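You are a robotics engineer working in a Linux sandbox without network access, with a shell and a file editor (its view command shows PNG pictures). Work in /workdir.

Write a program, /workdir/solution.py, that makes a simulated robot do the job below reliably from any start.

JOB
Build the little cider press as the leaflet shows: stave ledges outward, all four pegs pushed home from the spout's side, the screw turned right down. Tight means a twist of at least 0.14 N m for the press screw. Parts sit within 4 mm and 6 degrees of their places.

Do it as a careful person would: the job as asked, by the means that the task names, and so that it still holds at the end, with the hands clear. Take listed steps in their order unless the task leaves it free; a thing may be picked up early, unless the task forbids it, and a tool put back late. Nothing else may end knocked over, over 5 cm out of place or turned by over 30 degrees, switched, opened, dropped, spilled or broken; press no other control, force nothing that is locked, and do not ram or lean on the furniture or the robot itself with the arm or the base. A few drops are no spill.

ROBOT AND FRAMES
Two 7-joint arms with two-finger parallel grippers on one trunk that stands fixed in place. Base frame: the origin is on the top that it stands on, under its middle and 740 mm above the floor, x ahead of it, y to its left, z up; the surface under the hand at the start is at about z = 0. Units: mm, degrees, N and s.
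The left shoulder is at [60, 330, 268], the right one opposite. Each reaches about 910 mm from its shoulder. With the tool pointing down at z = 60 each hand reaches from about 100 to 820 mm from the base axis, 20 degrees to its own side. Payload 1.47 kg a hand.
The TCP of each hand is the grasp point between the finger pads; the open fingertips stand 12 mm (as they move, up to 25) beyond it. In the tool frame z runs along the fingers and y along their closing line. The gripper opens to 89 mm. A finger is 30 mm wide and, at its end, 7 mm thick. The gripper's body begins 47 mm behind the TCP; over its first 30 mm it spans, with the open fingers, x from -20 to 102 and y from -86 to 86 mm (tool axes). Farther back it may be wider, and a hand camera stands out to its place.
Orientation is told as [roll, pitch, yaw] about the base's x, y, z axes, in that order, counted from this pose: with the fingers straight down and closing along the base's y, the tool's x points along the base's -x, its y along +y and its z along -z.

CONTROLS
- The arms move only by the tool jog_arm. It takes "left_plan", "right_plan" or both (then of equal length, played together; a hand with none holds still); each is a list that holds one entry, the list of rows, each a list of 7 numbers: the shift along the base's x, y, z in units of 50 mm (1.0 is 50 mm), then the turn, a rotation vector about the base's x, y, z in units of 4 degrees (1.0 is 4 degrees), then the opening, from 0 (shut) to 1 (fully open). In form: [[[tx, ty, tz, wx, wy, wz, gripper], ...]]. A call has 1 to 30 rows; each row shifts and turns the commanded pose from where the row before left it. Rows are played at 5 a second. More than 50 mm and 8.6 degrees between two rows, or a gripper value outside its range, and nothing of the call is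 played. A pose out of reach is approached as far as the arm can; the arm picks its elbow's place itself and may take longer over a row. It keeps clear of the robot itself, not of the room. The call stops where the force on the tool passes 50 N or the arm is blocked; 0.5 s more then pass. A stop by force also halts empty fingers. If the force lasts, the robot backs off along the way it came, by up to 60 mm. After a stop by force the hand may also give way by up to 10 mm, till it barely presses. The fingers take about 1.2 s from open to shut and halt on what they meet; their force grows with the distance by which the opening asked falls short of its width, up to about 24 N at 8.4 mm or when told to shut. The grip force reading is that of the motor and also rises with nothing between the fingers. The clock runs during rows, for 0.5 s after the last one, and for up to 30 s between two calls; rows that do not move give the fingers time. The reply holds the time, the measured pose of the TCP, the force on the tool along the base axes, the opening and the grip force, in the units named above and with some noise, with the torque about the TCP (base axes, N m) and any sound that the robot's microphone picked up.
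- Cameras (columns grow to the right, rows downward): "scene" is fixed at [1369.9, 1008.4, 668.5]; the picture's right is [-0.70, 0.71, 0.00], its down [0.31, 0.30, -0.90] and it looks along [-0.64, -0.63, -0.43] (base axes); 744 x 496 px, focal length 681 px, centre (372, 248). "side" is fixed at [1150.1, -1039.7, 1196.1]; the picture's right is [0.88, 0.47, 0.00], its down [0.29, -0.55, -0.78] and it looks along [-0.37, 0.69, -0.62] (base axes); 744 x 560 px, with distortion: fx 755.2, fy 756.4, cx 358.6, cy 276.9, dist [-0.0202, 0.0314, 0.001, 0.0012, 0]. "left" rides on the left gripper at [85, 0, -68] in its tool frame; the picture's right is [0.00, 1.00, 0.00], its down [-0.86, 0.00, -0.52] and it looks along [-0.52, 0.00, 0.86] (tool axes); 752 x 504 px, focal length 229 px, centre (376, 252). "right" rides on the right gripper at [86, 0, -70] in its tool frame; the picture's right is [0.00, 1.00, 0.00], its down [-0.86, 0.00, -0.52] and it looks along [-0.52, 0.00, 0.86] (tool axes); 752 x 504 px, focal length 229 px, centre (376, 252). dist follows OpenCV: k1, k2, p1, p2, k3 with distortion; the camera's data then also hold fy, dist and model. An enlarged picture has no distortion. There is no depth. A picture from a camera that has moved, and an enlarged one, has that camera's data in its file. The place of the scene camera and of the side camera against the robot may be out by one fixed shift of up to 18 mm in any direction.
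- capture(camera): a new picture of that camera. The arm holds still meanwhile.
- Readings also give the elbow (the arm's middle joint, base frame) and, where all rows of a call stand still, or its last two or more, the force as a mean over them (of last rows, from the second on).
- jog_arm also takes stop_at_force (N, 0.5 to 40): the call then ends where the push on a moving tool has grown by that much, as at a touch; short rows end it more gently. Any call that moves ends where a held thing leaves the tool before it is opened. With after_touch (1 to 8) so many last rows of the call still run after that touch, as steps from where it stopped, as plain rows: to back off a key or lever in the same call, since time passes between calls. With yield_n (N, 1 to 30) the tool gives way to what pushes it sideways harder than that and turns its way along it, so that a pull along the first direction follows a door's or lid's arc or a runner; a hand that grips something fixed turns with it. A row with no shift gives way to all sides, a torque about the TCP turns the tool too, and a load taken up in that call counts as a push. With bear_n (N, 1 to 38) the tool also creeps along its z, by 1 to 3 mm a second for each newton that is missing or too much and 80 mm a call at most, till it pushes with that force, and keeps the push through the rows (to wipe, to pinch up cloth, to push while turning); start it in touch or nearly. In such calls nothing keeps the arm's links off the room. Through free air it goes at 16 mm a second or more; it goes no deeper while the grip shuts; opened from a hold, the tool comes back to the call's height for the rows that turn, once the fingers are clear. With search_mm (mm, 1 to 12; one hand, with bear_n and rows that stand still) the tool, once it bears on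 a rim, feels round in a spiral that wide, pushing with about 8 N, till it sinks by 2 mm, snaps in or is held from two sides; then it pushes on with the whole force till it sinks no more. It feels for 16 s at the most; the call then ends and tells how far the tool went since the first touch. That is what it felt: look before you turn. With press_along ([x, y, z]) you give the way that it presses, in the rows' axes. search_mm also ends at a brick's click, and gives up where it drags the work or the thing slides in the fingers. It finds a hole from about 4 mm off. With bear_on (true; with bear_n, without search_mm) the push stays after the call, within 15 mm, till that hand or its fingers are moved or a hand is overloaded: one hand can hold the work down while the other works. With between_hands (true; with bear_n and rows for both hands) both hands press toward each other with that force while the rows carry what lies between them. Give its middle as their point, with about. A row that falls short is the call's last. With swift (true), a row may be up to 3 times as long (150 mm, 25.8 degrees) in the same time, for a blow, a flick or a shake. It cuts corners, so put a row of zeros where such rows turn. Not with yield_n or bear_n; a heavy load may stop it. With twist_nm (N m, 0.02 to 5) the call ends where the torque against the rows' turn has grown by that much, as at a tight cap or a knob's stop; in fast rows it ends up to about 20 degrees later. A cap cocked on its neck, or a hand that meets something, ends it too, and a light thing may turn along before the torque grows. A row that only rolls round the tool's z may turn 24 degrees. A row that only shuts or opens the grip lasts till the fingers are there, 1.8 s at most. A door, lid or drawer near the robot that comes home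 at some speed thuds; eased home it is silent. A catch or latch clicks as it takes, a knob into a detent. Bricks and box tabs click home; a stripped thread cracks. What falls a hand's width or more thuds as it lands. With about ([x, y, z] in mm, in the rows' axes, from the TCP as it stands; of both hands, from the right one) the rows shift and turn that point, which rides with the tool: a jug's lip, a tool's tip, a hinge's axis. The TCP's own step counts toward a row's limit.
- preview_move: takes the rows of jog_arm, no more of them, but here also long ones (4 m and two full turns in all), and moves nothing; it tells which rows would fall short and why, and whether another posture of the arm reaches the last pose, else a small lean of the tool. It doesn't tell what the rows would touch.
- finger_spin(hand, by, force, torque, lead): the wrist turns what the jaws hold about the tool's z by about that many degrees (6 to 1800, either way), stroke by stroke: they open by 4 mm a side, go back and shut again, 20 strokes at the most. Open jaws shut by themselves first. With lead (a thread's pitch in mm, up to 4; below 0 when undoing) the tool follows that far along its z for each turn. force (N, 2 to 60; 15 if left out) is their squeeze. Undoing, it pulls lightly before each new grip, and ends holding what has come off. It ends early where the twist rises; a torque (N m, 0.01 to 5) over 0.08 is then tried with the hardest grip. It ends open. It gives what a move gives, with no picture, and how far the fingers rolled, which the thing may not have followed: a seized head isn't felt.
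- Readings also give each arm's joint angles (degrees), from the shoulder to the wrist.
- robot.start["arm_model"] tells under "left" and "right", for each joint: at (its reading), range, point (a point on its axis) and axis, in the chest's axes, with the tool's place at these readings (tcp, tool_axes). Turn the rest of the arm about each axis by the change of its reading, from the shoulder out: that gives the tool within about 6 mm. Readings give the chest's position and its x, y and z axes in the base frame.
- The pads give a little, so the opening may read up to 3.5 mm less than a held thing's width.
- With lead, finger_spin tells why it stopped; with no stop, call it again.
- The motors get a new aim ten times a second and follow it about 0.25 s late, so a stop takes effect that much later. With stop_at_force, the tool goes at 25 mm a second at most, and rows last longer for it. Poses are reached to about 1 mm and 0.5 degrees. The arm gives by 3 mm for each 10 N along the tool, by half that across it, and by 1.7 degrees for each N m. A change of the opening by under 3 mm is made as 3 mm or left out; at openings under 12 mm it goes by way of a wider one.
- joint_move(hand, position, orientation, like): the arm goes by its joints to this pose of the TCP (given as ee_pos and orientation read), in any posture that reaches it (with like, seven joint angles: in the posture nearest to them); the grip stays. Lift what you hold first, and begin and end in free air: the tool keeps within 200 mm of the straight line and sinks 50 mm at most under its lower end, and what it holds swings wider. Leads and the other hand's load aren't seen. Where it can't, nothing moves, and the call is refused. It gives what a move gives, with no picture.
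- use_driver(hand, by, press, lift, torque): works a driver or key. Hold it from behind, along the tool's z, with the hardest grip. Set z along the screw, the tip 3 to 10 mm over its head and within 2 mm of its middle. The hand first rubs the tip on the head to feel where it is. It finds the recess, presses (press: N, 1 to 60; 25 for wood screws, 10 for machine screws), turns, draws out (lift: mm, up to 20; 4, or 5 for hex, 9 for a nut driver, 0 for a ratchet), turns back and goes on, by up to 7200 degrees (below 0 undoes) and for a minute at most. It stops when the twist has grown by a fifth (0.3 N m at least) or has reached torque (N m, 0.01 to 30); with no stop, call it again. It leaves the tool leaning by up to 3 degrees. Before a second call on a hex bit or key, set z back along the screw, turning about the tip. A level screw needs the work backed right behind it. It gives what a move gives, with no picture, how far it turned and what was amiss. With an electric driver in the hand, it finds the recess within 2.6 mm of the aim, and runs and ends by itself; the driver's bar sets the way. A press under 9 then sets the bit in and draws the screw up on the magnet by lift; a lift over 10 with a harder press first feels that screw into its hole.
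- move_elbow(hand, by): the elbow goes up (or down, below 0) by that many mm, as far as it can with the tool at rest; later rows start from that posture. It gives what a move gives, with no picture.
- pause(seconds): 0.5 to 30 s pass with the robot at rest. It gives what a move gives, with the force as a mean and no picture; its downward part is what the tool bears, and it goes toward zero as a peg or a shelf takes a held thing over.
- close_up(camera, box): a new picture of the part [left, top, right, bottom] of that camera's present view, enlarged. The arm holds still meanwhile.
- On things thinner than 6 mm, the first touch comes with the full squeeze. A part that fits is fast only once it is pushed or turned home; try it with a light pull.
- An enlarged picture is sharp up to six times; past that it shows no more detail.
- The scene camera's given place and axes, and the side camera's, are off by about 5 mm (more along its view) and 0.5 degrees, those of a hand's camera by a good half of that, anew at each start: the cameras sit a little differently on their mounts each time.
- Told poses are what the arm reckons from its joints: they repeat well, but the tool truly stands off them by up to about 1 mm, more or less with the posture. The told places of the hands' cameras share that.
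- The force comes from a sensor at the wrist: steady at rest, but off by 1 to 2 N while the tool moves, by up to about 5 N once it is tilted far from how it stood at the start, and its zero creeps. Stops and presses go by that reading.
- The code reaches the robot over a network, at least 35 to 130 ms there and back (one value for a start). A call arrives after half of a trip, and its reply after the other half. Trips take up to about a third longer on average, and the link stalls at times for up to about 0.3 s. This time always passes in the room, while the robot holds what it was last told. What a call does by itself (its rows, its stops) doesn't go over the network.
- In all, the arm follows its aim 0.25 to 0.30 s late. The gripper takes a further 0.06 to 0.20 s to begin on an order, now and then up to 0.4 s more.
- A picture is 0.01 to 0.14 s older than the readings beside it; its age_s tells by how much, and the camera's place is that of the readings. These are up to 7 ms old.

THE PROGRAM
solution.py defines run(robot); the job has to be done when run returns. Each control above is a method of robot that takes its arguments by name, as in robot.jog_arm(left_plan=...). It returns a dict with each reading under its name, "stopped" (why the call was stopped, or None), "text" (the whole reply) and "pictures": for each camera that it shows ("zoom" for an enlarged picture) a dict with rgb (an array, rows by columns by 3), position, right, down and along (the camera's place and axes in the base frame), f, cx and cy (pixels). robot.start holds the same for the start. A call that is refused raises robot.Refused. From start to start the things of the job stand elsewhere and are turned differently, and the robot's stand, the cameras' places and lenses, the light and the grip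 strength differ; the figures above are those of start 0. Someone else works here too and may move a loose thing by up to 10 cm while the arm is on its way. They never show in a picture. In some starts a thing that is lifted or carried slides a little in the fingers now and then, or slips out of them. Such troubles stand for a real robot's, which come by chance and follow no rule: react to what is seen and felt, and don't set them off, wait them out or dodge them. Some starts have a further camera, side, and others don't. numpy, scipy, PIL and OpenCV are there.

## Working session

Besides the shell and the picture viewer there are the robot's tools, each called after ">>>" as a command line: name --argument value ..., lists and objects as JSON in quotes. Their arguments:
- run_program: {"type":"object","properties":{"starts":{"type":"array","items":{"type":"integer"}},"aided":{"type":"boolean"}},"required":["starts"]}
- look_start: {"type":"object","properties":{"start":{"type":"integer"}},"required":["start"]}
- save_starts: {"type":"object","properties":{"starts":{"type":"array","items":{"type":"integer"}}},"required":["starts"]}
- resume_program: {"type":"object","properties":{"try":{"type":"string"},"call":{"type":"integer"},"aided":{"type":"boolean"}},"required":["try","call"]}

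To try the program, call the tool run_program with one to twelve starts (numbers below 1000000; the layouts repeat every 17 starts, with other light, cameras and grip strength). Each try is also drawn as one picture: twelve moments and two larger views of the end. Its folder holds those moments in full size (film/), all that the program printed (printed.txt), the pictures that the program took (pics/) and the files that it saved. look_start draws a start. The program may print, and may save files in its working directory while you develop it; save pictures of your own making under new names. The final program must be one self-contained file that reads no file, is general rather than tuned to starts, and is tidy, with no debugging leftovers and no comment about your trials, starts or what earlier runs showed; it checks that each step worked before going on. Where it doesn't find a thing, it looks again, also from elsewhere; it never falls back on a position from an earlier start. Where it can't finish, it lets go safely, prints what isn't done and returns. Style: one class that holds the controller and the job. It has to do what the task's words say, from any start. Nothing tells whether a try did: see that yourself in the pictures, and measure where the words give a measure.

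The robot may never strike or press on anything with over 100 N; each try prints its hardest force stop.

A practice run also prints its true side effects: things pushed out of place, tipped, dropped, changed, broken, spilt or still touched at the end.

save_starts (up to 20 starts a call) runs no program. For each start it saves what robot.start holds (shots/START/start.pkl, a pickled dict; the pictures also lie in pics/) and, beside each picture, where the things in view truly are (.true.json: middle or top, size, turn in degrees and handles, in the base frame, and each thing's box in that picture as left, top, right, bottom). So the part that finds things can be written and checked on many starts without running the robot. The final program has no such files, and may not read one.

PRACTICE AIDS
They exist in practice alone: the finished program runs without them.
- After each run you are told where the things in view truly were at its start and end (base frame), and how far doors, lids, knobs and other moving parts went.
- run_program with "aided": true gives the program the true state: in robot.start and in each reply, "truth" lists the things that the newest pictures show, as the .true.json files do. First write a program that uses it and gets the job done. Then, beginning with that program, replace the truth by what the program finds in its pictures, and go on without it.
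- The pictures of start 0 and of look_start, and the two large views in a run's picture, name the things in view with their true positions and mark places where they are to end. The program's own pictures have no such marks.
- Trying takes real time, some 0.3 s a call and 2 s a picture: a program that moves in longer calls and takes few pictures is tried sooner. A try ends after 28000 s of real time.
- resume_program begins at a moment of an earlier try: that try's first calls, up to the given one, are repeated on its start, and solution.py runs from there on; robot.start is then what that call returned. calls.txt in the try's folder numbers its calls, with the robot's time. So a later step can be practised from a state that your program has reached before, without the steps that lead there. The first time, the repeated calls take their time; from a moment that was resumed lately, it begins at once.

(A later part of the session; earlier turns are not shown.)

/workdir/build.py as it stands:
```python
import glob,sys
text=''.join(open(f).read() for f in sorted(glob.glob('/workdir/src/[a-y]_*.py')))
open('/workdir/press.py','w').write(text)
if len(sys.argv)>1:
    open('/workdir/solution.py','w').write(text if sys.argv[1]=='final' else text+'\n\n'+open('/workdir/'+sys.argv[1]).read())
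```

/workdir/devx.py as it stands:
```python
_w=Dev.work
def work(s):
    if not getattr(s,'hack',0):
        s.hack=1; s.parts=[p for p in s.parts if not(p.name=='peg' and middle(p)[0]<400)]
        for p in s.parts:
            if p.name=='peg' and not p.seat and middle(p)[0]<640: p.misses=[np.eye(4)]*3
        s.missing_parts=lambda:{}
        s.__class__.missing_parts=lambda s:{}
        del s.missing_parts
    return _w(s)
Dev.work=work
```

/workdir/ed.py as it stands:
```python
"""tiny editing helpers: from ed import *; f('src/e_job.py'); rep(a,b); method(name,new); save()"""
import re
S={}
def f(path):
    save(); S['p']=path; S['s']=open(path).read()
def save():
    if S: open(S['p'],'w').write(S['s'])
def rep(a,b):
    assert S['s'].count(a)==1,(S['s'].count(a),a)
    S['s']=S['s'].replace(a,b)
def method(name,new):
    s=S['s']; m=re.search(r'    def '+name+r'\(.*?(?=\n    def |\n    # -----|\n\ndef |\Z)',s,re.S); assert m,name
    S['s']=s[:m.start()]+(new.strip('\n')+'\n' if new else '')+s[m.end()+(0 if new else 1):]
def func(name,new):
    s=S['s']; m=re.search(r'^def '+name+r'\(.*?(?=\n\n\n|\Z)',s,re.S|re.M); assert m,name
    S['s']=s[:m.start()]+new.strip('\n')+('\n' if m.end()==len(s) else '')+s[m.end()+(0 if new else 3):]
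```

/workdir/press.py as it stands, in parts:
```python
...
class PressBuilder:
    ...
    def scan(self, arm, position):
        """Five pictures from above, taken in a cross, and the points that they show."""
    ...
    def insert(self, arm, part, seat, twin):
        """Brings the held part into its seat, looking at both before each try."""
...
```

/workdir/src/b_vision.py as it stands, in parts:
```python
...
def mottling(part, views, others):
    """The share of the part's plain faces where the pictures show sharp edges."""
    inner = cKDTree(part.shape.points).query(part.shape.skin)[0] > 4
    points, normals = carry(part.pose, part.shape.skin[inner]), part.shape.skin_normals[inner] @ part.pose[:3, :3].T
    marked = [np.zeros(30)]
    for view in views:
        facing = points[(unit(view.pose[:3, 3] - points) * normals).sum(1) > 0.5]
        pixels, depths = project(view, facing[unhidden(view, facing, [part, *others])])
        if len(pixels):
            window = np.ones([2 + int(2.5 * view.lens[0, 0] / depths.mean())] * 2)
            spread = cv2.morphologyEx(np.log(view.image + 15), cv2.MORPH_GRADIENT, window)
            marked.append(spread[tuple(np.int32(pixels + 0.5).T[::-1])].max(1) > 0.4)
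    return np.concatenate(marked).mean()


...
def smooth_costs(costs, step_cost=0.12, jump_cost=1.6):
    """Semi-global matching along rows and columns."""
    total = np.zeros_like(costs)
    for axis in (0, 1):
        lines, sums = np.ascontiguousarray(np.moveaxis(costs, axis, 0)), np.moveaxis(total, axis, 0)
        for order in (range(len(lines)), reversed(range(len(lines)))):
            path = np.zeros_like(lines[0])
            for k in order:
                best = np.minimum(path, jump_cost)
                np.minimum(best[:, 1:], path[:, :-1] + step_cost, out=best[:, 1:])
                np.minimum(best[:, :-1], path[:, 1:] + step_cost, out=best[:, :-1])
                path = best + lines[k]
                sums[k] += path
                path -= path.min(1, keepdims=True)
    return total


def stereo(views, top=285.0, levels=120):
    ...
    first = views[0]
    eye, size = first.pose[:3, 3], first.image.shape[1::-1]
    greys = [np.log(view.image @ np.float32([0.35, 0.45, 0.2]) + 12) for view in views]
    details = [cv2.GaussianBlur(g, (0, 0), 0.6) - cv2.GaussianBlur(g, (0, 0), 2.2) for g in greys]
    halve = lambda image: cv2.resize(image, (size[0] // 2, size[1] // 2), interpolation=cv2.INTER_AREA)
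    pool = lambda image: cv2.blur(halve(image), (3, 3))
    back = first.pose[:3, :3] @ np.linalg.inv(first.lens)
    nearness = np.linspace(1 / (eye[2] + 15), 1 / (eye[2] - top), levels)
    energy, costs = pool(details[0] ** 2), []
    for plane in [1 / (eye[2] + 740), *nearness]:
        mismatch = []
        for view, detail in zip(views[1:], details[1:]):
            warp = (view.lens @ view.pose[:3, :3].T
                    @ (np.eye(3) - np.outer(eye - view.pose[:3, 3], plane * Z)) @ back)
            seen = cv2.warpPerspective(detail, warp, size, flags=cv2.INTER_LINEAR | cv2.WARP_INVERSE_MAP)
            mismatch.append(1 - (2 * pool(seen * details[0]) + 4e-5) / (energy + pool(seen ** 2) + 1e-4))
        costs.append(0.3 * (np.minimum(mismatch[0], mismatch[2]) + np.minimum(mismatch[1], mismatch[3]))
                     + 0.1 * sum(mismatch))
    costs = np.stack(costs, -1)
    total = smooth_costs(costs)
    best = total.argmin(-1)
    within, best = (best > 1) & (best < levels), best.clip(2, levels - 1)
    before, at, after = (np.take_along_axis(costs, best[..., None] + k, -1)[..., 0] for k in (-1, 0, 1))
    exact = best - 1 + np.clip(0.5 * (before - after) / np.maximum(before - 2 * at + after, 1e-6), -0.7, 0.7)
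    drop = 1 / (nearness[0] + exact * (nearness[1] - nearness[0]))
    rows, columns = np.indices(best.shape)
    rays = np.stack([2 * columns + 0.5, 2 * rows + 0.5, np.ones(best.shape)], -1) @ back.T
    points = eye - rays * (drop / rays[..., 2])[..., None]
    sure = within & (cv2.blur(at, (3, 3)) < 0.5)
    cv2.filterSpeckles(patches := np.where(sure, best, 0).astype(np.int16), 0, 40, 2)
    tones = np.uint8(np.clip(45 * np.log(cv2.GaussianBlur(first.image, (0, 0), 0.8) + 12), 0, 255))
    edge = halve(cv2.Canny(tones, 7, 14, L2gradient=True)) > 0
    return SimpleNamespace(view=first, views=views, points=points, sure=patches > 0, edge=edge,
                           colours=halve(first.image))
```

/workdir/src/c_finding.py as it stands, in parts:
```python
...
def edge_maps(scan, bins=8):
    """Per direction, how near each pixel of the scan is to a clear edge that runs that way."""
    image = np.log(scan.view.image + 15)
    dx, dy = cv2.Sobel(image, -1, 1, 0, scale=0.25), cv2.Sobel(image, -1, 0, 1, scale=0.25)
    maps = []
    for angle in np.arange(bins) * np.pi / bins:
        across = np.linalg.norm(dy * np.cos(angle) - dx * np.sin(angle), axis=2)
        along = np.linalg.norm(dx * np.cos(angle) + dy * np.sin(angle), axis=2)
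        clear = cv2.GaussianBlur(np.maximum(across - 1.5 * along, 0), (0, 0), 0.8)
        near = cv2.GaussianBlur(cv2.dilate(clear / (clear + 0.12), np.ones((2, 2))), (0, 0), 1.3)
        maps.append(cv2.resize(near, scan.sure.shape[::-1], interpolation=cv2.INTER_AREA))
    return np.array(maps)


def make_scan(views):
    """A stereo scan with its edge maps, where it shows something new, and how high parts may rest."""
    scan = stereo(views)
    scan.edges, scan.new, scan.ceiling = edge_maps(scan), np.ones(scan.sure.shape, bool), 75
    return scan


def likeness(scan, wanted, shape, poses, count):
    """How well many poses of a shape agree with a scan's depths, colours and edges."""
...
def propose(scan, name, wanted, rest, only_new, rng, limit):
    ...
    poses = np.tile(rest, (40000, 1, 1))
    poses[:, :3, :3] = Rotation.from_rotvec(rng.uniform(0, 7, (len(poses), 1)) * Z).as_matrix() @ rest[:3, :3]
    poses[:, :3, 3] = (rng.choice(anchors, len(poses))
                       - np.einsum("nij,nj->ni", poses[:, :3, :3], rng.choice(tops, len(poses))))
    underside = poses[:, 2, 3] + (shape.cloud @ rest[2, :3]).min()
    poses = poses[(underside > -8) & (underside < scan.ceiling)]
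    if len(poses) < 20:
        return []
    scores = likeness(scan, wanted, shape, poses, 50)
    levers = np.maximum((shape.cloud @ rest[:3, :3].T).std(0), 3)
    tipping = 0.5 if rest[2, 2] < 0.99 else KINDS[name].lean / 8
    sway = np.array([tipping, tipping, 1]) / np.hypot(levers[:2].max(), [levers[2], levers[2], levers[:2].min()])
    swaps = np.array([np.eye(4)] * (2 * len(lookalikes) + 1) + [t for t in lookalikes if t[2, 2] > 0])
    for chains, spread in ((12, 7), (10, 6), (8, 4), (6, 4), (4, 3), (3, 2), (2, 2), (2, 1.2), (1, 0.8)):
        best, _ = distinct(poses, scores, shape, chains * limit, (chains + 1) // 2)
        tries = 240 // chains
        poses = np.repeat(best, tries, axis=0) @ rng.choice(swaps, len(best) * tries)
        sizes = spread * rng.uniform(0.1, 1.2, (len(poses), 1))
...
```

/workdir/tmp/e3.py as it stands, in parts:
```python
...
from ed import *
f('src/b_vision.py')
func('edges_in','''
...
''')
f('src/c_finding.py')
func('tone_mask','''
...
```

>>> resume_program --try "029_start10" --call 461

```text
start 10: the program ran to its end; ended at 887 s after 56 calls; force stops 0; side effects: none; picture: runs/034_start10/film.png
truly, at the start (base frame, mm): press bed middle [487.0, 182.0, 36.0], turned 90.0 degrees; basket stave middle [602.0, -242.0, 58.0], turned -6.0 degrees; basket stave middle [607.0, -193.0, 58.0], turned -6.0 degrees; basket stave middle [612.0, -143.0, 58.0], turned -6.0 degrees; basket stave middle [617.0, -93.0, 58.0], turned -6.0 degrees; basket stave middle [623.0, -43.0, 58.0], turned -6.0 degrees; basket stave middle [530.0, -235.0, 58.0], turned -6.0 degrees; basket stave middle [536.0, -185.0, 58.0], turned -6.0 degrees; basket stave middle [541.0, -135.0, 58.0], turned -6.0 degrees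; basket stave middle [546.0, -86.0, 58.0], turned -6.0 degrees; basket stave middle [551.0, -36.0, 58.0], turned -6.0 degrees; iron hoop middle [428.0, -179.0, 18.0], turned 84.0 degrees; pressing plate middle [485.0, 455.0, 62.0], turned 90.0 degrees; oak upright middle [320.0, 440.0, 101.0], turned -152.0 degrees; oak upright middle [314.0, 570.0, 101.0], turned 144.0 degrees; dark peg middle [661.0, 378.0, 13.0], turned -119.0 degrees
truly, at the end (base frame, mm): press bed middle [487.0, 182.0, 36.0], turned 90.0 degrees; basket stave middle [426.0, 198.0, 102.0], turned 163.0 degrees; basket stave middle [446.0, 140.0, 102.0], turned -126.0 degrees; basket stave middle [427.0, 165.0, 102.0], turned -161.0 degrees; basket stave middle [445.0, 224.0, 102.0], turned 127.0 degrees; basket stave middle [525.0, 197.0, 102.0], turned 18.0 degrees; basket stave middle [506.0, 140.0, 102.0], turned -53.0 degrees; basket stave middle [475.0, 130.0, 102.0], turned -90.0 degrees; basket stave middle [525.0, 165.0, 102.0], turned -18.0 degrees; basket stave middle [506.0, 224.0, 102.0], turned 54.0 degrees; basket stave middle [475.0, 233.0, 102.0], turned 90.0 degrees; iron hoop middle [476.0, 181.0, 142.0], turned -90.0 degrees; pressing plate middle [475.0, 181.0, 120.0], turned 8.0 degrees; oak upright middle [475.0, 299.0, 123.0], turned -90.0 degrees; oak upright middle [476.0, 64.0, 123.0], turned 90.0 degrees; dark peg middle [661.0, 378.0, 13.0], turned -119.0 degrees
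470 missed peg.; 517 Not done: lower pegs, crossbeam, upper pegs, screw.
placed 16 real 71
```

```bash
cd /workdir && grep -h "^#" runs/034_start10/log.txt | sed -e 's/np.float64//g;s/, /,/g' | grep -v "fit guide" | cut -c1-170 | head -40
```

```text
#state 461 ['peg']
# inspect peg ([667.7,490.9,6.8],[111.5,85.6,180.0]) left grip ([-18.4,-0.0,-20.4],[0.0,75.0,0.0]) 16
#  fit inspect peg [-1.96  0.07  1.04  0.04  0.2  -0.  ] s0.69/0.73
# EXC the fingers did not close on the peg
#state 470 ['peg']
# 470 aside peg
# inspect peg ([668.2,489.8,8.7],[111.4,85.4,180.0]) left grip ([-19.9,0.0,20.0],[0.0,90.0,0.0]) 8.6
#  fit inspect peg [ 0.03 -0.27  0.08 -0.09  0.21  0.  ] s0.66/0.69
# put peg left cost 10.3 ([610.0,297.0,8.0],[-90.0,90.0,0.0])
#  fit held peg [ 0.3  -0.14  0.87  0.04 -0.25 -0.15] s0.66 1s
#  enter True [ 0.17  0.28  0.23 -0.15  0.05  0.16]
#  fit sits peg [ 0.36  0.38  1.25  0.06  0.18 -0.  ] s0.62
#  sits True short [ 0.53  0.66  1.48 -0.09  0.24  0.16]
#state 491 ['peg']
# inspect peg ([610.7,295.5,7.4],[90.1,89.8,180.0]) left grip ([-20.4,-0.0,-21.0],[0.0,75.0,0.0]) 16
#  fit inspect peg [-1.81 -0.1  -0.73  0.04  4.43 -0.  ] s0.72/0.67
# put peg left cost 6.4 [15]
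#  fit held peg [-0.31  0.05  0.87 -0.06 -0.2  -0.18] s0.64/0.54 2s
#  enter True [ 0.33 -0.22 -0.27  0.02 -0.18 -0.11]
#  fit sits peg [ 1.32  0.46  0.06  0.37 -2.36 -0.01] s0.61/0.61
#  sits True short 18.2
#state 515 ['peg']
#state 517 end
```

```bash
cd /workdir && rm devx.py && echo '{}' > cfg.json && ./p build.py dev.py
```

```text
(no output)
```

>>> run_program --starts '[102,103,104,105,106,107,108,112,113,114,115,118]'

```text
start 102: the program ran to its end; ended at 1369 s after 829 calls; force stops 0; side effects: none; picture: runs/035_start102/film.png
truly, at the start (base frame, mm): press bed middle [486.0, 190.0, 36.0], turned 101.0 degrees; basket stave middle [603.0, -235.0, 58.0], turned -2.0 degrees; basket stave middle [606.0, -185.0, 58.0], turned -2.0 degrees; basket stave middle [608.0, -135.0, 58.0], turned -2.0 degrees; basket stave middle [610.0, -85.0, 58.0], turned -2.0 degrees; basket stave middle [612.0, -35.0, 58.0], turned -2.0 degrees; basket stave middle [531.0, -232.0, 58.0], turned -2.0 degrees; basket stave middle [534.0, -182.0, 58.0], turned -2.0 degrees; basket stave middle [536.0, -132.0, 58.0], turned -2.0 degrees; basket stave middle [538.0, -82.0, 58.0], turned -2.0 degrees; basket stave middle [540.0, -32.0, 58.0], turned -2.0 degrees; iron hoop middle [425.0, -182.0, 18.0], turned 88.0 degrees; pressing plate middle [447.0, 497.0, 62.0], turned -97.0 degrees; oak upright middle [292.0, 432.0, 101.0], turned 50.0 degrees; oak upright middle [327.0, 529.0, 101.0], turned 159.0 degrees; dark peg middle [666.0, 362.0, 6.0], turned -127.0 degrees
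truly, at the end (base frame, mm): press bed middle [486.0, 190.0, 36.0], turned 101.0 degrees; basket stave middle [423.0, 195.0, 102.0], turned 173.0 degrees; basket stave middle [452.0, 141.0, 102.0], turned -115.0 degrees; basket stave middle [483.0, 137.0, 102.0], turned -79.0 degrees; basket stave middle [437.0, 223.0, 102.0], turned 137.0 degrees; basket stave middle [525.0, 182.0, 102.0], turned -7.0 degrees; basket stave middle [429.0, 163.0, 102.0], turned -151.0 degrees; basket stave middle [512.0, 153.0, 102.0], turned -43.0 degrees; basket stave middle [520.0, 213.0, 102.0], turned 29.0 degrees; basket stave middle [497.0, 235.0, 102.0], turned 65.0 degrees; basket stave middle [465.0, 239.0, 102.0], turned 101.0 degrees; iron hoop middle [475.0, 188.0, 142.0], turned 100.0 degrees; pressing plate middle [475.0, 189.0, 120.0], turned -88.0 degrees; oak upright middle [452.0, 304.0, 123.0], turned 101.0 degrees; oak upright middle [496.0, 72.0, 123.0], turned 100.0 degrees; dark peg middle [460.0, 307.0, 210.0], turned 95.0 degrees
365 missed hoop.; 398 missed hoop.; 407 missed hoop.; 407 hoop cannot be gripped.; 829 The press is built.
placed 20 real 2243

start 103: the program ran to its end; ended at 1620 s after 824 calls; force stops 0; side effects: none; picture: runs/035_start103/film.png
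truly, at the start (base frame, mm): press bed middle [448.0, 190.0, 36.0], turned 81.0 degrees; basket stave middle [619.0, -222.0, 58.0], turned 3.0 degrees; basket stave middle [617.0, -172.0, 58.0], turned 3.0 degrees; basket stave middle [614.0, -122.0, 58.0], turned 3.0 degrees; basket stave middle [611.0, -72.0, 58.0], turned 3.0 degrees; basket stave middle [609.0, -22.0, 58.0], turned 3.0 degrees; basket stave middle [547.0, -226.0, 58.0], turned 3.0 degrees; basket stave middle [545.0, -176.0, 58.0], turned 3.0 degrees; basket stave middle [542.0, -126.0, 58.0], turned 3.0 degrees; basket stave middle [539.0, -76.0, 58.0], turned 3.0 degrees; basket stave middle [537.0, -26.0, 58.0], turned 3.0 degrees; iron hoop middle [423.0, -203.0, 18.0], turned -94.0 degrees; pressing plate middle [452.0, 464.0, 62.0], turned -112.0 degrees; oak upright middle [300.0, 421.0, 101.0], turned 73.0 degrees; oak upright middle [297.0, 515.0, 101.0], turned 150.0 degrees; dark peg middle [584.0, 395.0, 22.0], turned 90.0 degrees
truly, at the end (base frame, mm): press bed middle [447.0, 189.0, 36.0], turned 80.0 degrees; basket stave middle [390.0, 215.0, 102.0], turned 152.0 degrees; basket stave middle [399.0, 155.0, 102.0], turned -135.0 degrees; basket stave middle [385.0, 183.0, 102.0], turned -172.0 degrees; basket stave middle [482.0, 167.0, 102.0], turned -28.0 degrees; basket stave middle [473.0, 228.0, 102.0], turned 45.0 degrees; basket stave middle [458.0, 145.0, 102.0], turned -63.0 degrees; basket stave middle [427.0, 140.0, 102.0], turned -99.0 degrees; basket stave middle [412.0, 237.0, 102.0], turned 116.0 degrees; basket stave middle [486.0, 199.0, 102.0], turned 8.0 degrees; basket stave middle [444.0, 243.0, 102.0], turned 81.0 degrees; iron hoop middle [435.0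, 192.0, 142.0], turned -100.0 degrees; pressing plate middle [436.0, 191.0, 120.0], turned -156.0 degrees; oak upright middle [455.0, 308.0, 123.0], turned 80.0 degrees; oak upright middle [416.0, 75.0, 123.0], turned 80.0 degrees; dark peg middle [424.0, 74.0, 210.0], turned 81.0 degrees
627 peg did not go into its place.; 824 The press is built.
placed 20 real 2417

start 104: the program did not end by itself; ended at 128 s after 113 calls; force stops 0; side effects: none; picture: runs/035_start104/film.png
truly, at the start (base frame, mm): press bed middle [507.0, 182.0, 36.0], turned 85.0 degrees; basket stave middle [602.0, -241.0, 58.0], turned -4.0 degrees; basket stave middle [606.0, -191.0, 58.0], turned -4.0 degrees; basket stave middle [609.0, -141.0, 58.0], turned -4.0 degrees; basket stave middle [612.0, -91.0, 58.0], turned -4.0 degrees; basket stave middle [616.0, -41.0, 58.0], turned -4.0 degrees; basket stave middle [531.0, -236.0, 58.0], turned -4.0 degrees; basket stave middle [534.0, -186.0, 58.0], turned -4.0 degrees; basket stave middle [537.0, -136.0, 58.0], turned -4.0 degrees; basket stave middle [540.0, -86.0, 58.0], turned -4.0 degrees; basket stave middle [544.0, -36.0, 58.0], turned -4.0 degrees; iron hoop middle [426.0, -184.0, 18.0], turned 86.0 degrees; pressing plate middle [473.0, 468.0, 62.0], turned 1.0 degrees; oak upright middle [312.0, 432.0, 101.0], turned 179.0 degrees; oak upright middle [311.0, 520.0, 101.0], turned -130.0 degrees; dark peg middle [599.0, 419.0, 22.0], turned 92.0 degrees
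truly, at the end (base frame, mm): press bed middle [507.0, 182.0, 36.0], turned 85.0 degrees; basket stave middle [602.0, -241.0, 58.0], turned -4.0 degrees; basket stave middle [606.0, -191.0, 58.0], turned -4.0 degrees; basket stave middle [609.0, -141.0, 58.0], turned -4.0 degrees; basket stave middle [612.0, -91.0, 58.0], turned -4.0 degrees; basket stave middle [616.0, -41.0, 58.0], turned -4.0 degrees; basket stave middle [531.0, -236.0, 58.0], turned -4.0 degrees; basket stave middle [534.0, -186.0, 58.0], turned -4.0 degrees; basket stave middle [537.0, -136.0, 58.0], turned -4.0 degrees; basket stave middle [540.0, -86.0, 58.0], turned -4.0 degrees; basket stave middle [544.0, -36.0, 58.0], turned -4.0 degrees; iron hoop middle [426.0, -184.0, 18.0], turned 86.0 degrees; pressing plate middle [473.0, 468.0, 62.0], turned 1.0 degrees; oak upright middle [312.0, 432.0, 101.0], turned 179.0 degrees; oak upright middle [311.0, 520.0, 101.0], turned -130.0 degrees; dark peg middle [599.0, 419.0, 22.0], turned 92.0 degrees

start 105: the program ran to its end; ended at 1396 s after 724 calls; force stops 0; side effects: none; picture: runs/035_start105/film.png
truly, at the start (base frame, mm): press bed middle [493.0, 204.0, 36.0], turned 173.0 degrees; basket stave middle [626.0, -186.0, 58.0], turned 7.0 degrees; basket stave middle [620.0, -137.0, 58.0], turned 7.0 degrees; basket stave middle [614.0, -87.0, 58.0], turned 7.0 degrees; basket stave middle [608.0, -38.0, 58.0], turned 7.0 degrees; basket stave middle [602.0, 12.0, 58.0], turned 7.0 degrees; basket stave middle [555.0, -195.0, 58.0], turned 7.0 degrees; basket stave middle [549.0, -146.0, 58.0], turned 7.0 degrees; basket stave middle [542.0, -96.0, 58.0], turned 7.0 degrees; basket stave middle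 [536.0, -46.0, 58.0], turned 7.0 degrees; basket stave middle [530.0, 3.0, 58.0], turned 7.0 degrees; iron hoop middle [442.0, -164.0, 18.0], turned 97.0 degrees; pressing plate middle [474.0, 428.0, 62.0], turned 77.0 degrees; oak upright middle [387.0, 408.0, 112.0], turned 93.0 degrees; oak upright middle [285.0, 444.0, 101.0], turned -134.0 degrees; dark peg middle [631.0, 382.0, 15.0], turned -24.0 degrees
truly, at the end (base frame, mm): press bed middle [493.0, 204.0, 36.0], turned 173.0 degrees; basket stave middle [440.0, 200.0, 102.0], turned 173.0 degrees; basket stave middle [469.0, 146.0, 102.0], turned -115.0 degrees; basket stave middle [502.0, 142.0, 102.0], turned -79.0 degrees; basket stave middle [537.0, 218.0, 102.0], turned 29.0 degrees; basket stave middle [543.0, 187.0, 102.0], turned -7.0 degrees; basket stave middle [446.0, 168.0, 102.0], turned -151.0 degrees; basket stave middle [529.0, 158.0, 102.0], turned -43.0 degrees; basket stave middle [481.0, 244.0, 102.0], turned 101.0 degrees; basket stave middle [514.0, 240.0, 102.0], turned 65.0 degrees; basket stave middle [454.0, 229.0, 102.0], turned 137.0 degrees; iron hoop middle [492.0, 193.0, 142.0], turned 173.0 degrees; pressing plate middle [492.0, 193.0, 120.0], turned 113.0 degrees; oak upright middle [608.0, 178.0, 123.0], turned 173.0 degrees; oak upright middle [375.0, 208.0, 123.0], turned 173.0 degrees; dark peg middle [630.0, 383.0, 15.0], turned -24.0 degrees
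609 beam gone; 624 beam gone; 639 beam gone; 674 upright gone; 689 upright gone; 704 upright gone; 719 upright gone; 724 Not done: crossbeam, upper pegs, screw.
placed 16 real 2189

start 106: the program did not end by itself; ended at 116 s after 103 calls; force stops 0; side effects: none; picture: runs/035_start106/film.png
truly, at the start (base frame, mm): press bed middle [463.0, 197.0, 36.0], turned 85.0 degrees; basket stave middle [615.0, -243.0, 58.0], turned -4.0 degrees; basket stave middle [619.0, -193.0, 58.0], turned -4.0 degrees; basket stave middle [623.0, -143.0, 58.0], turned -4.0 degrees; basket stave middle [627.0, -93.0, 58.0], turned -4.0 degrees; basket stave middle [631.0, -43.0, 58.0], turned -4.0 degrees; basket stave middle [543.0, -237.0, 58.0], turned -4.0 degrees; basket stave middle [547.0, -187.0, 58.0], turned -4.0 degrees; basket stave middle [551.0, -138.0, 58.0], turned -4.0 degrees; basket stave middle [555.0, -88.0, 58.0], turned -4.0 degrees; basket stave middle [559.0, -38.0, 58.0], turned -4.0 degrees; iron hoop middle [426.0, -205.0, 18.0], turned 67.0 degrees; pressing plate middle [469.0, 455.0, 62.0], turned 81.0 degrees; oak upright middle [313.0, 339.0, 101.0], turned 95.0 degrees; oak upright middle [454.0, 524.0, 44.0], turned -53.0 degrees; dark peg middle [678.0, 414.0, 6.0], turned 168.0 degrees
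truly, at the end (base frame, mm): press bed middle [463.0, 197.0, 36.0], turned 85.0 degrees; basket stave middle [615.0, -243.0, 58.0], turned -4.0 degrees; basket stave middle [619.0, -193.0, 58.0], turned -4.0 degrees; basket stave middle [623.0, -143.0, 58.0], turned -4.0 degrees; basket stave middle [627.0, -93.0, 58.0], turned -4.0 degrees; basket stave middle [631.0, -43.0, 58.0], turned -4.0 degrees; basket stave middle [543.0, -237.0, 58.0], turned -4.0 degrees; basket stave middle [547.0, -187.0, 58.0], turned -4.0 degrees; basket stave middle [551.0, -138.0, 58.0], turned -4.0 degrees; basket stave middle [555.0, -88.0, 58.0], turned -4.0 degrees; basket stave middle [559.0, -38.0, 58.0], turned -4.0 degrees; iron hoop middle [426.0, -205.0, 18.0], turned 67.0 degrees; pressing plate middle [469.0, 455.0, 62.0], turned 81.0 degrees; oak upright middle [313.0, 339.0, 101.0], turned 95.0 degrees; oak upright middle [454.0, 524.0, 44.0], turned -53.0 degrees; dark peg middle [678.0, 414.0, 6.0], turned 168.0 degrees

start 107: the program ran to its end; ended at 1318 s after 746 calls; force stops 0; side effects: none; picture: runs/035_start107/film.png
truly, at the start (base frame, mm): press bed middle [465.0, 195.0, 36.0], turned 85.0 degrees; basket stave middle [603.0, -246.0, 58.0], turned -6.0 degrees; basket stave middle [609.0, -196.0, 58.0], turned -6.0 degrees; basket stave middle [614.0, -147.0, 58.0], turned -6.0 degrees; basket stave middle [620.0, -97.0, 58.0], turned -6.0 degrees; basket stave middle [626.0, -47.0, 58.0], turned -6.0 degrees; basket stave middle [531.0, -238.0, 58.0], turned -6.0 degrees; basket stave middle [537.0, -188.0, 58.0], turned -6.0 degrees; basket stave middle [543.0, -138.0, 58.0], turned -6.0 degrees; basket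 stave middle [548.0, -89.0, 58.0], turned -6.0 degrees; basket stave middle [554.0, -39.0, 58.0], turned -6.0 degrees; iron hoop middle [429.0, -181.0, 18.0], turned 84.0 degrees; pressing plate middle [480.0, 474.0, 62.0], turned -17.0 degrees; oak upright middle [297.0, 519.0, 101.0], turned -86.0 degrees; oak upright middle [329.0, 414.0, 101.0], turned -48.0 degrees; dark peg middle [680.0, 399.0, 6.0], turned -111.0 degrees
truly, at the end (base frame, mm): press bed middle [465.0, 195.0, 36.0], turned 85.0 degrees; basket stave middle [406.0, 216.0, 102.0], turned 157.0 degrees; basket stave middle [419.0, 157.0, 102.0], turned -131.0 degrees; basket stave middle [403.0, 185.0, 102.0], turned -167.0 degrees; basket stave middle [501.0, 175.0, 102.0], turned -23.0 degrees; basket stave middle [427.0, 240.0, 102.0], turned 121.0 degrees; basket stave middle [480.0, 151.0, 102.0], turned -59.0 degrees; basket stave middle [448.0, 144.0, 102.0], turned -95.0 degrees; basket stave middle [488.0, 235.0, 102.0], turned 49.0 degrees; basket stave middle [504.0, 207.0, 102.0], turned 12.0 degrees; basket stave middle [458.0, 247.0, 102.0], turned 84.0 degrees; iron hoop middle [454.0, 196.0, 142.0], turned 85.0 degrees; pressing plate middle [454.0, 195.0, 120.0], turned 35.0 degrees; oak upright middle [442.0, 78.0, 123.0], turned -96.0 degrees; oak upright middle [465.0, 313.0, 123.0], turned -96.0 degrees; dark peg middle [451.0, 78.0, 210.0], turned -103.0 degrees
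746 The press is built.
placed 20 real 2211

start 108: the program ran to its end; ended at 1539 s after 761 calls; force stops 0; side effects: none; picture: runs/035_start108/film.png
truly, at the start (base frame, mm): press bed middle [475.0, 188.0, 36.0], turned 90.0 degrees; basket stave middle [615.0, -228.0, 58.0], turned 5.0 degrees; basket stave middle [611.0, -178.0, 58.0], turned 5.0 degrees; basket stave middle [607.0, -128.0, 58.0], turned 5.0 degrees; basket stave middle [603.0, -78.0, 58.0], turned 5.0 degrees; basket stave middle [599.0, -28.0, 58.0], turned 5.0 degrees; basket stave middle [543.0, -234.0, 58.0], turned 5.0 degrees; basket stave middle [539.0, -184.0, 58.0], turned 5.0 degrees; basket stave middle [535.0, -134.0, 58.0], turned 5.0 degrees; basket stave middle [531.0, -84.0, 58.0], turned 5.0 degrees; basket stave middle [527.0, -34.0, 58.0], turned 5.0 degrees; iron hoop middle [432.0, -197.0, 18.0], turned 95.0 degrees; pressing plate middle [482.0, 456.0, 62.0], turned 88.0 degrees; oak upright middle [415.0, 367.0, 24.0], turned -77.0 degrees; oak upright middle [289.0, 389.0, 101.0], turned 138.0 degrees; dark peg middle [579.0, 393.0, 22.0], turned 88.0 degrees
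truly, at the end (base frame, mm): press bed middle [475.0, 188.0, 36.0], turned 90.0 degrees; basket stave middle [414.0, 203.0, 102.0], turned 162.0 degrees; basket stave middle [433.0, 145.0, 102.0], turned -126.0 degrees; basket stave middle [414.0, 171.0, 102.0], turned -162.0 degrees; basket stave middle [513.0, 172.0, 102.0], turned -18.0 degrees; basket stave middle [494.0, 229.0, 102.0], turned 54.0 degrees; basket stave middle [494.0, 145.0, 102.0], turned -54.0 degrees; basket stave middle [464.0, 135.0, 102.0], turned -90.0 degrees; basket stave middle [433.0, 229.0, 102.0], turned 126.0 degrees; basket stave middle [513.0, 204.0, 102.0], turned 18.0 degrees; basket stave middle [463.0, 239.0, 102.0], turned 90.0 degrees; iron hoop middle [464.0, 186.0, 142.0], turned -89.0 degrees; pressing plate middle [464.0, 188.0, 120.0], turned 134.0 degrees; oak upright middle [464.0, 70.0, 123.0], turned 90.0 degrees; oak upright middle [463.0, 306.0, 123.0], turned 90.0 degrees; dark peg middle [470.0, 306.0, 210.0], turned 90.0 degrees
430 there is no free way for right arm.; 759 The press is built.
placed 20 real 2316

start 112: the program did not end by itself; ended at 126 s after 102 calls; force stops 0; side effects: none; picture: runs/035_start112/film.png
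truly, at the start (base frame, mm): press bed middle [487.0, 182.0, 36.0], turned 90.0 degrees; basket stave middle [602.0, -242.0, 58.0], turned -6.0 degrees; basket stave middle [607.0, -192.0, 58.0], turned -6.0 degrees; basket stave middle [612.0, -143.0, 58.0], turned -6.0 degrees; basket stave middle [618.0, -93.0, 58.0], turned -6.0 degrees; basket stave middle [623.0, -43.0, 58.0], turned -6.0 degrees; basket stave middle [530.0, -235.0, 58.0], turned -6.0 degrees; basket stave middle [536.0, -185.0, 58.0], turned -6.0 degrees; basket stave middle [541.0, -135.0, 58.0], turned -6.0 degrees; basket stave middle [546.0, -85.0, 58.0], turned -6.0 degrees; basket stave middle [551.0, -36.0, 58.0], turned -6.0 degrees; iron hoop middle [428.0, -179.0, 18.0], turned 84.0 degrees; pressing plate middle [485.0, 455.0, 62.0], turned 90.0 degrees; oak upright middle [320.0, 440.0, 101.0], turned -152.0 degrees; oak upright middle [314.0, 570.0, 101.0], turned 144.0 degrees; dark peg middle [661.0, 379.0, 13.0], turned -119.0 degrees
truly, at the end (base frame, mm): press bed middle [487.0, 182.0, 36.0], turned 90.0 degrees; basket stave middle [602.0, -242.0, 58.0], turned -6.0 degrees; basket stave middle [607.0, -192.0, 58.0], turned -6.0 degrees; basket stave middle [612.0, -143.0, 58.0], turned -6.0 degrees; basket stave middle [618.0, -93.0, 58.0], turned -6.0 degrees; basket stave middle [623.0, -43.0, 58.0], turned -6.0 degrees; basket stave middle [530.0, -235.0, 58.0], turned -6.0 degrees; basket stave middle [536.0, -185.0, 58.0], turned -6.0 degrees; basket stave middle [541.0, -135.0, 58.0], turned -6.0 degrees; basket stave middle [546.0, -85.0, 58.0], turned -6.0 degrees; basket stave middle [551.0, -36.0, 58.0], turned -6.0 degrees; iron hoop middle [428.0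, -179.0, 18.0], turned 84.0 degrees; pressing plate middle [485.0, 455.0, 62.0], turned 90.0 degrees; oak upright middle [320.0, 440.0, 101.0], turned -152.0 degrees; oak upright middle [314.0, 570.0, 101.0], turned 144.0 degrees; dark peg middle [661.0, 379.0, 13.0], turned -119.0 degrees

start 113: the program ran to its end; ended at 2576 s after 1170 calls; force stops 0; side effects: none; picture: runs/035_start113/film.png
truly, at the start (base frame, mm): press bed middle [502.0, 182.0, 36.0], turned 92.0 degrees; basket stave middle [597.0, -231.0, 58.0], turned -2.0 degrees; basket stave middle [598.0, -181.0, 58.0], turned -2.0 degrees; basket stave middle [600.0, -131.0, 58.0], turned -2.0 degrees; basket stave middle [601.0, -81.0, 58.0], turned -2.0 degrees; basket stave middle [603.0, -31.0, 58.0], turned -2.0 degrees; basket stave middle [525.0, -229.0, 58.0], turned -2.0 degrees; basket stave middle [526.0, -179.0, 58.0], turned -2.0 degrees; basket stave middle [528.0, -129.0, 58.0], turned -2.0 degrees; basket stave middle [529.0, -79.0, 58.0], turned -2.0 degrees; basket stave middle [531.0, -29.0, 58.0], turned -2.0 degrees; iron hoop middle [418.0, -181.0, 18.0], turned 88.0 degrees; pressing plate middle [453.0, 406.0, 62.0], turned -73.0 degrees; oak upright middle [304.0, 418.0, 101.0], turned -31.0 degrees; oak upright middle [238.0, 591.0, 18.0], turned -151.0 degrees; dark peg middle [584.0, 395.0, 22.0], turned 90.0 degrees
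truly, at the end (base frame, mm): press bed middle [502.0, 182.0, 36.0], turned 92.0 degrees; basket stave middle [441.0, 196.0, 102.0], turned 165.0 degrees; basket stave middle [463.0, 138.0, 102.0], turned -124.0 degrees; basket stave middle [493.0, 130.0, 102.0], turned -88.0 degrees; basket stave middle [540.0, 200.0, 102.0], turned 20.0 degrees; basket stave middle [541.0, 167.0, 102.0], turned -16.0 degrees; basket stave middle [442.0, 164.0, 102.0], turned -160.0 degrees; basket stave middle [523.0, 141.0, 102.0], turned -52.0 degrees; basket stave middle [489.0, 233.0, 102.0], turned 92.0 degrees; basket stave middle [520.0, 225.0, 102.0], turned 56.0 degrees; basket stave middle [458.0, 222.0, 102.0], turned 128.0 degrees; iron hoop middle [492.0, 183.0, 142.0], turned -88.0 degrees; pressing plate middle [492.0, 182.0, 120.0], turned -174.0 degrees; oak upright middle [495.0, 64.0, 123.0], turned -88.0 degrees; oak upright middle [487.0, 300.0, 123.0], turned 92.0 degrees; dark peg middle [494.0, 301.0, 210.0], turned 93.0 degrees
608 upright did not go into its place.; 776 upright did not go into its place.; 778 upright slipped left hand.; 863 peg gone; 1170 The press is built.
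placed 20 real 3333

start 114: the program ran to its end; ended at 1610 s after 785 calls; force stops 0; side effects: none; picture: runs/035_start114/film.png
truly, at the start (base frame, mm): press bed middle [470.0, 194.0, 36.0], turned 90.0 degrees; basket stave middle [602.0, -247.0, 58.0], turned -3.0 degrees; basket stave middle [605.0, -197.0, 58.0], turned -3.0 degrees; basket stave middle [608.0, -147.0, 58.0], turned -3.0 degrees; basket stave middle [611.0, -97.0, 58.0], turned -3.0 degrees; basket stave middle [614.0, -48.0, 58.0], turned -3.0 degrees; basket stave middle [530.0, -243.0, 58.0], turned -3.0 degrees; basket stave middle [533.0, -193.0, 58.0], turned -3.0 degrees; basket stave middle [536.0, -143.0, 58.0], turned -3.0 degrees; basket stave middle [539.0, -93.0, 58.0], turned -3.0 degrees; basket stave middle [542.0, -43.0, 58.0], turned -3.0 degrees; iron hoop middle [425.0, -192.0, 18.0], turned 87.0 degrees; pressing plate middle [491.0, 485.0, 62.0], turned 88.0 degrees; oak upright middle [489.0, 539.0, 37.0], turned 120.0 degrees; oak upright middle [330.0, 462.0, 101.0], turned 39.0 degrees; dark peg middle [678.0, 447.0, 11.0], turned -88.0 degrees
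truly, at the end (base frame, mm): press bed middle [470.0, 194.0, 36.0], turned 90.0 degrees; basket stave middle [409.0, 209.0, 102.0], turned 162.0 degrees; basket stave middle [429.0, 152.0, 102.0], turned -125.0 degrees; basket stave middle [409.0, 177.0, 102.0], turned -162.0 degrees; basket stave middle [508.0, 178.0, 102.0], turned -18.0 degrees; basket stave middle [489.0, 236.0, 102.0], turned 54.0 degrees; basket stave middle [489.0, 152.0, 102.0], turned -54.0 degrees; basket stave middle [459.0, 142.0, 102.0], turned -90.0 degrees; basket stave middle [428.0, 236.0, 102.0], turned 126.0 degrees; basket stave middle [508.0, 210.0, 102.0], turned 18.0 degrees; basket stave middle [458.0, 246.0, 102.0], turned 90.0 degrees; iron hoop middle [457.0, 193.0, 142.0], turned -90.0 degrees; pressing plate middle [459.0, 194.0, 120.0], turned 42.0 degrees; oak upright middle [458.0, 312.0, 123.0], turned -90.0 degrees; oak upright middle [459.0, 76.0, 123.0], turned -90.0 degrees; dark peg middle [467.0, 75.0, 210.0], turned 91.0 degrees
427 upright cannot be gripped.; 785 The press is built.
placed 20 real 2531

start 115: the program ran to its end; ended at 1701 s after 769 calls; force stops 0; side effects: none; picture: runs/035_start115/film.png
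truly, at the start (base frame, mm): press bed middle [487.0, 182.0, 36.0], turned 94.0 degrees; basket stave middle [602.0, -223.0, 58.0], turned 1.0 degrees; basket stave middle [601.0, -173.0, 58.0], turned 1.0 degrees; basket stave middle [600.0, -123.0, 58.0], turned 1.0 degrees; basket stave middle [599.0, -73.0, 58.0], turned 1.0 degrees; basket stave middle [598.0, -23.0, 58.0], turned 1.0 degrees; basket stave middle [530.0, -224.0, 58.0], turned 1.0 degrees; basket stave middle [529.0, -174.0, 58.0], turned 1.0 degrees; basket stave middle [528.0, -124.0, 58.0], turned 1.0 degrees; basket stave middle [527.0, -74.0, 58.0], turned 1.0 degrees; basket stave middle [526.0, -24.0, 58.0], turned 1.0 degrees; iron hoop middle [421.0, -181.0, 18.0], turned 91.0 degrees; pressing plate middle [485.0, 455.0, 62.0], turned 90.0 degrees; oak upright middle [416.0, 313.0, 59.0], turned -176.0 degrees; oak upright middle [325.0, 349.0, 101.0], turned 128.0 degrees; dark peg middle [583.0, 395.0, 22.0], turned 90.0 degrees
truly, at the end (base frame, mm): press bed middle [487.0, 182.0, 36.0], turned 94.0 degrees; basket stave middle [425.0, 194.0, 102.0], turned 166.0 degrees; basket stave middle [448.0, 137.0, 102.0], turned -122.0 degrees; basket stave middle [428.0, 162.0, 102.0], turned -158.0 degrees; basket stave middle [442.0, 221.0, 102.0], turned 129.0 degrees; basket stave middle [526.0, 168.0, 102.0], turned -15.0 degrees; basket stave middle [508.0, 141.0, 102.0], turned -50.0 degrees; basket stave middle [479.0, 129.0, 102.0], turned -86.0 degrees; basket stave middle [524.0, 200.0, 102.0], turned 21.0 degrees; basket stave middle [503.0, 225.0, 102.0], turned 57.0 degrees; basket stave middle [473.0, 232.0, 102.0], turned 94.0 degrees; iron hoop middle [476.0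, 181.0, 142.0], turned 93.0 degrees; pressing plate middle [476.0, 180.0, 120.0], turned 61.0 degrees; oak upright middle [468.0, 298.0, 123.0], turned -86.0 degrees; oak upright middle [483.0, 63.0, 123.0], turned 94.0 degrees; dark peg middle [476.0, 298.0, 210.0], turned 94.0 degrees
769 The press is built.
placed 20 real 2420

start 118: the program ran to its end; ended at 1589 s after 805 calls; force stops 0; side effects: none; picture: runs/035_start118/film.png
truly, at the start (base frame, mm): press bed middle [493.0, 216.0, 36.0], turned 2.0 degrees; basket stave middle [615.0, -231.0, 58.0], turned 1.0 degrees; basket stave middle [614.0, -181.0, 58.0], turned 1.0 degrees; basket stave middle [614.0, -131.0, 58.0], turned 1.0 degrees; basket stave middle [613.0, -81.0, 58.0], turned 1.0 degrees; basket stave middle [613.0, -31.0, 58.0], turned 1.0 degrees; basket stave middle [543.0, -232.0, 58.0], turned 1.0 degrees; basket stave middle [542.0, -182.0, 58.0], turned 1.0 degrees; basket stave middle [542.0, -132.0, 58.0], turned 1.0 degrees; basket stave middle [541.0, -82.0, 58.0], turned 1.0 degrees; basket stave middle [541.0, -32.0, 58.0], turned 1.0 degrees; iron hoop middle [435.0, -188.0, 18.0], turned 91.0 degrees; pressing plate middle [447.0, 461.0, 62.0], turned 108.0 degrees; oak upright middle [429.0, 350.0, 101.0], turned 82.0 degrees; oak upright middle [321.0, 382.0, 101.0], turned -62.0 degrees; dark peg middle [648.0, 355.0, 6.0], turned -105.0 degrees
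truly, at the end (base frame, mm): press bed middle [493.0, 216.0, 36.0], turned 2.0 degrees; basket stave middle [452.0, 195.0, 102.0], turned -141.0 degrees; basket stave middle [479.0, 178.0, 102.0], turned -106.0 degrees; basket stave middle [545.0, 230.0, 102.0], turned 2.0 degrees; basket stave middle [511.0, 178.0, 102.0], turned -69.0 degrees; basket stave middle [533.0, 260.0, 102.0], turned 38.0 degrees; basket stave middle [441.0, 225.0, 102.0], turned -178.0 degrees; basket stave middle [475.0, 276.0, 102.0], turned 110.0 degrees; basket stave middle [536.0, 199.0, 102.0], turned -34.0 degrees; basket stave middle [506.0, 277.0, 102.0], turned 75.0 degrees; basket stave middle [450.0, 256.0, 102.0], turned 146.0 degrees; iron hoop middle [493.0, 226.0, 142.0], turned 2.0 degrees; pressing plate middle [494.0, 227.0, 120.0], turned -89.0 degrees; oak upright middle [611.0, 232.0, 123.0], turned -178.0 degrees; oak upright middle [375.0, 222.0, 123.0], turned -178.0 degrees; dark peg middle [375.0, 213.0, 210.0], turned -177.0 degrees
805 The press is built.
placed 20 real 2448
```

```bash
cd /workdir
for s in 104 106 112; do echo "== $s"; ls runs/035_start$s | head; tail -c 600 runs/035_start$s/printed.txt; tail -2 runs/035_start$s/calls.txt | cut -c1-200; done; grep -h "^# survey " runs/035*/log.txt; grep -h "^# [0-9]* survey " runs/035*/log.txt; free -m; nproc
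```

```text
== 104
calls.txt
film
film.png
fit0015_scan.pkl
fit0026_scan.pkl
fit0052_scan.pkl
fit0063_scan.pkl
fit0091_scan.pkl
fit0102_scan.pkl
log.txt
112 127.9 s jog_arm
113 128.0 s close_up
== 106
calls.txt
film
film.png
fit0015_scan.pkl
fit0041_scan.pkl
fit0052_scan.pkl
fit0080_scan.pkl
fit0091_scan.pkl
fit0102_scan.pkl
fit0103_scene.pkl
102 114.1 s close_up
103 116.1 s close_up
== 112
calls.txt
film
film.png
fit0015_scan.pkl
fit0041_scan.pkl
fit0052_scan.pkl
fit0080_scan.pkl
fit0091_scan.pkl
log.txt
pics
101 125.9 s jog_arm
102 126.3 s close_up
# 104 survey 933 {}
# 103 survey 810 {}
# 104 survey 813 {}
# 103 survey 1019 {}
# 104 survey 836 {}
# 103 survey 880 {}
# 103 survey 1025 {}
# 103 survey 874 {}
# 103 survey 932 {}
               total        used        free      shared  buff/cache   available
Mem:            3984         368        3159          13         703        3616
Swap:              0           0           0
2
```

```bash
cd /workdir && cat > tmp/e1.py <<'E'
import sys; sys.path.insert(0,'/workdir')
from ed import *
f('src/b_vision.py')
rep('''np.log(view.image + 15), cv2''','''np.log(view.image + 15.0), cv2''')
rep('''    energy, costs = pool(details[0] ** 2), []
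    for plane in [1 / (eye[2] + 740), *nearness]:''','''    energy = pool(details[0] ** 2)
    costs = np.zeros((*energy.shape, levels + 1), np.float32)
    for k, plane in enumerate([1 / (eye[2] + 740), *nearness]):''')
rep('''        costs.append(0.3 * (np.minimum(mismatch[0], mismatch[2]) + np.minimum(mismatch[1], mismatch[3]))
                     + 0.1 * sum(mismatch))
    costs = np.stack(costs, -1)
    total = smooth_costs(costs)
    best = total.argmin(-1)
''','''        costs[..., k] = (0.3 * (np.minimum(mismatch[0], mismatch[2]) + np.minimum(mismatch[1], mismatch[3]))
                         + 0.1 * sum(mismatch))
    best = smooth_costs(costs).argmin(-1)
''')
rep('''np.ascontiguousarray(np.moveaxis(costs, axis, 0)), np.moveaxis(total, axis, 0)''','''np.moveaxis(costs, axis, 0), np.moveaxis(total, axis, 0)''')
rep('''cv2.GaussianBlur(first.image, (0, 0), 0.8) + 12)''','''cv2.GaussianBlur(first.image, (0, 0), 0.8) + 12.0)''')
rep('''colours=halve(first.image))''','''colours=halve(np.float32(first.image)))''')
f('src/c_finding.py')
rep('''    image = np.log(scan.view.image + 15)
''','''    image = np.log(np.float32(scan.view.image) + 15)
''')
rep('''    return np.array(maps)''','''    return np.float32(maps)''')
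rep('''np.ones(scan.sure.shape, bool), 75
''','''np.ones(scan.sure.shape, bool), 75
    for view in views:
        view.image = np.uint8(view.image + 0.5)
''')
rep('''    scores = likeness(scan, wanted, shape, poses, 50)
''','''    scores = np.concatenate([likeness(scan, wanted, shape, poses[k:k + 5000], 50) for k in range(0, len(poses), 5000)])
''')
save()
E
./p tmp/e1.py; ./p build.py; ./p tmp/mem.py
```

```text
import (94, 96)
scan (153, 223) 1.2
scan (170, 240) 1.2
scan (184, 258) 1.1
scan (197, 271) 1.1
scan (209, 284) 1.2
scan (219, 296) 1.1
{'points': ('float64', 2220), 'sure': ('bool', 92), 'edge': ('bool', 92), 'colours': ('float32', 1110), 'edges': ('float32', 2961), 'new': ('bool', 92)}
bed 1 (221, 296) 20
stave 10 (234, 296) 45
peg 4 (234, 296) 28
```

```bash
cd /workdir && grep -h "^#" runs/035_start105/log.txt | sed -e 's/np.float64//g;s/, /,/g;s/  */ /g' | grep -B12 -A42 -m1 "EXC the beam" | cut -c1-190
```

```text
# fit guide upright [-0.87 0.72 -0.01 0. -0.01 -0.2 ] 0.62
# fit held beam [-0.35 -0.74 -0.21 0.11 0.22 -0.1 ] s0.48/0.74 12s
# fit guide upright [ 0.03 0.03 -0.01 0.01 -0.01 0. ] 0.62
# enter True [-0.23 -0.22 0.11 0.21 0.06 -0.02]
# fit sits beam [ 0.67 0.24 -0.32 -0.26 -0.01 -0.1 ] s0.67/0.81
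# sits True short -0.2
#state 582 ['peg']
# inspect peg ([603.2,446.4,21.9],[-176.3,90.0,-0.0]) left grip ([-19.1,-0.0,-15.5],[0.0,90.0,0.0]) 16
# fit inspect peg [-0.69 0.05 -0.35 0.41 0.27 -0. ] s0.68/0.71
# put peg left cost 0.5 [17]
# 609 survey_again [491. 192. -1.] new [] missing {} 25
# fit guide beam [ 1.2 1.23 -1.2 0. 0. -0.39] 0.38
# EXC the beam is not where it was
#state 609 ['peg']
# put peg left cost 0.0 [17]
# 624 survey_again [490. 192. -1.] new [] missing {} 19
# fit guide beam [ 1.25 0.46 -0.13 0. 0. 0.13] 0.37
# EXC the beam is not where it was
#state 624 ['peg']
# put peg left cost 0.0 [17]
# 639 survey_again [489. 191. -1.] new [] missing {} 22
# fit guide beam [-2.84 -2.03 1.08 -0.29 -0.04 0.13] 0.33
# EXC the beam is not where it was
#state 639 ['peg']
# 639 aside peg
# put peg left cost 4.1 ([383.0,70.0,8.0],[0.0,90.0,0.0])
# fit held peg [-0.13 -0.47 -0.45 0.07 0. 0.42] s0.67 1s
# enter True [-0.55 -0.16 -0.37 0.32 0.1 -0.07]
# fit sits peg [ 0.93 0.11 1.93 -0.55 -0.25 0.01] s0.61
# sits True short [ 0.38 -0.06 1.56 -0.23 -0.15 -0.07]
#state 649 ['peg']
# inspect beam ([492.8,193.4,196.4],[172.9,0.1,-0.3]) left grip ([0.0,0.0,29.0],[180.0,0.0,180.0]) 48
# fit inspect beam [-0.23 0.38 0.2 0.52 -0.04 -0.04] s0.69/0.67
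# put beam left cost 0.0 [16]
# 674 survey_again [489. 192. -2.] new [] missing {} 19
# fit guide upright [-0.29 -1.02 -0.83 -0. 0. 0.22] 0.39
# EXC the upright is not where it was
#state 674 ['peg']
# put beam left cost 0.0 [16]
# 689 survey_again [489. 192. -2.] new [] missing {} 16
# fit guide upright [-0.19 -0.26 -0.13 -0. 0. 0. ] 0.40
# EXC the upright is not where it was
#state 689 ['peg']
# put beam left cost 0.0 [16]
# 704 survey_again [489. 192. -2.] new [] missing {} 15
# fit guide upright [-0.06 0.23 -0.04 -0. -0. -0. ] 0.40
# EXC the upright is not where it was
#state 704 ['peg']
# 704 aside beam
# put beam left cost 0.5 ([310.0,700.0,0.0],[0.0,0.0,0.0])
# 719 survey_again [491. 192. -2.] new [] missing {} 16
# fit guide upright [-2. -0.41 0.32 -0. -0. -0.3 ] 0.61
#state 724 end
```

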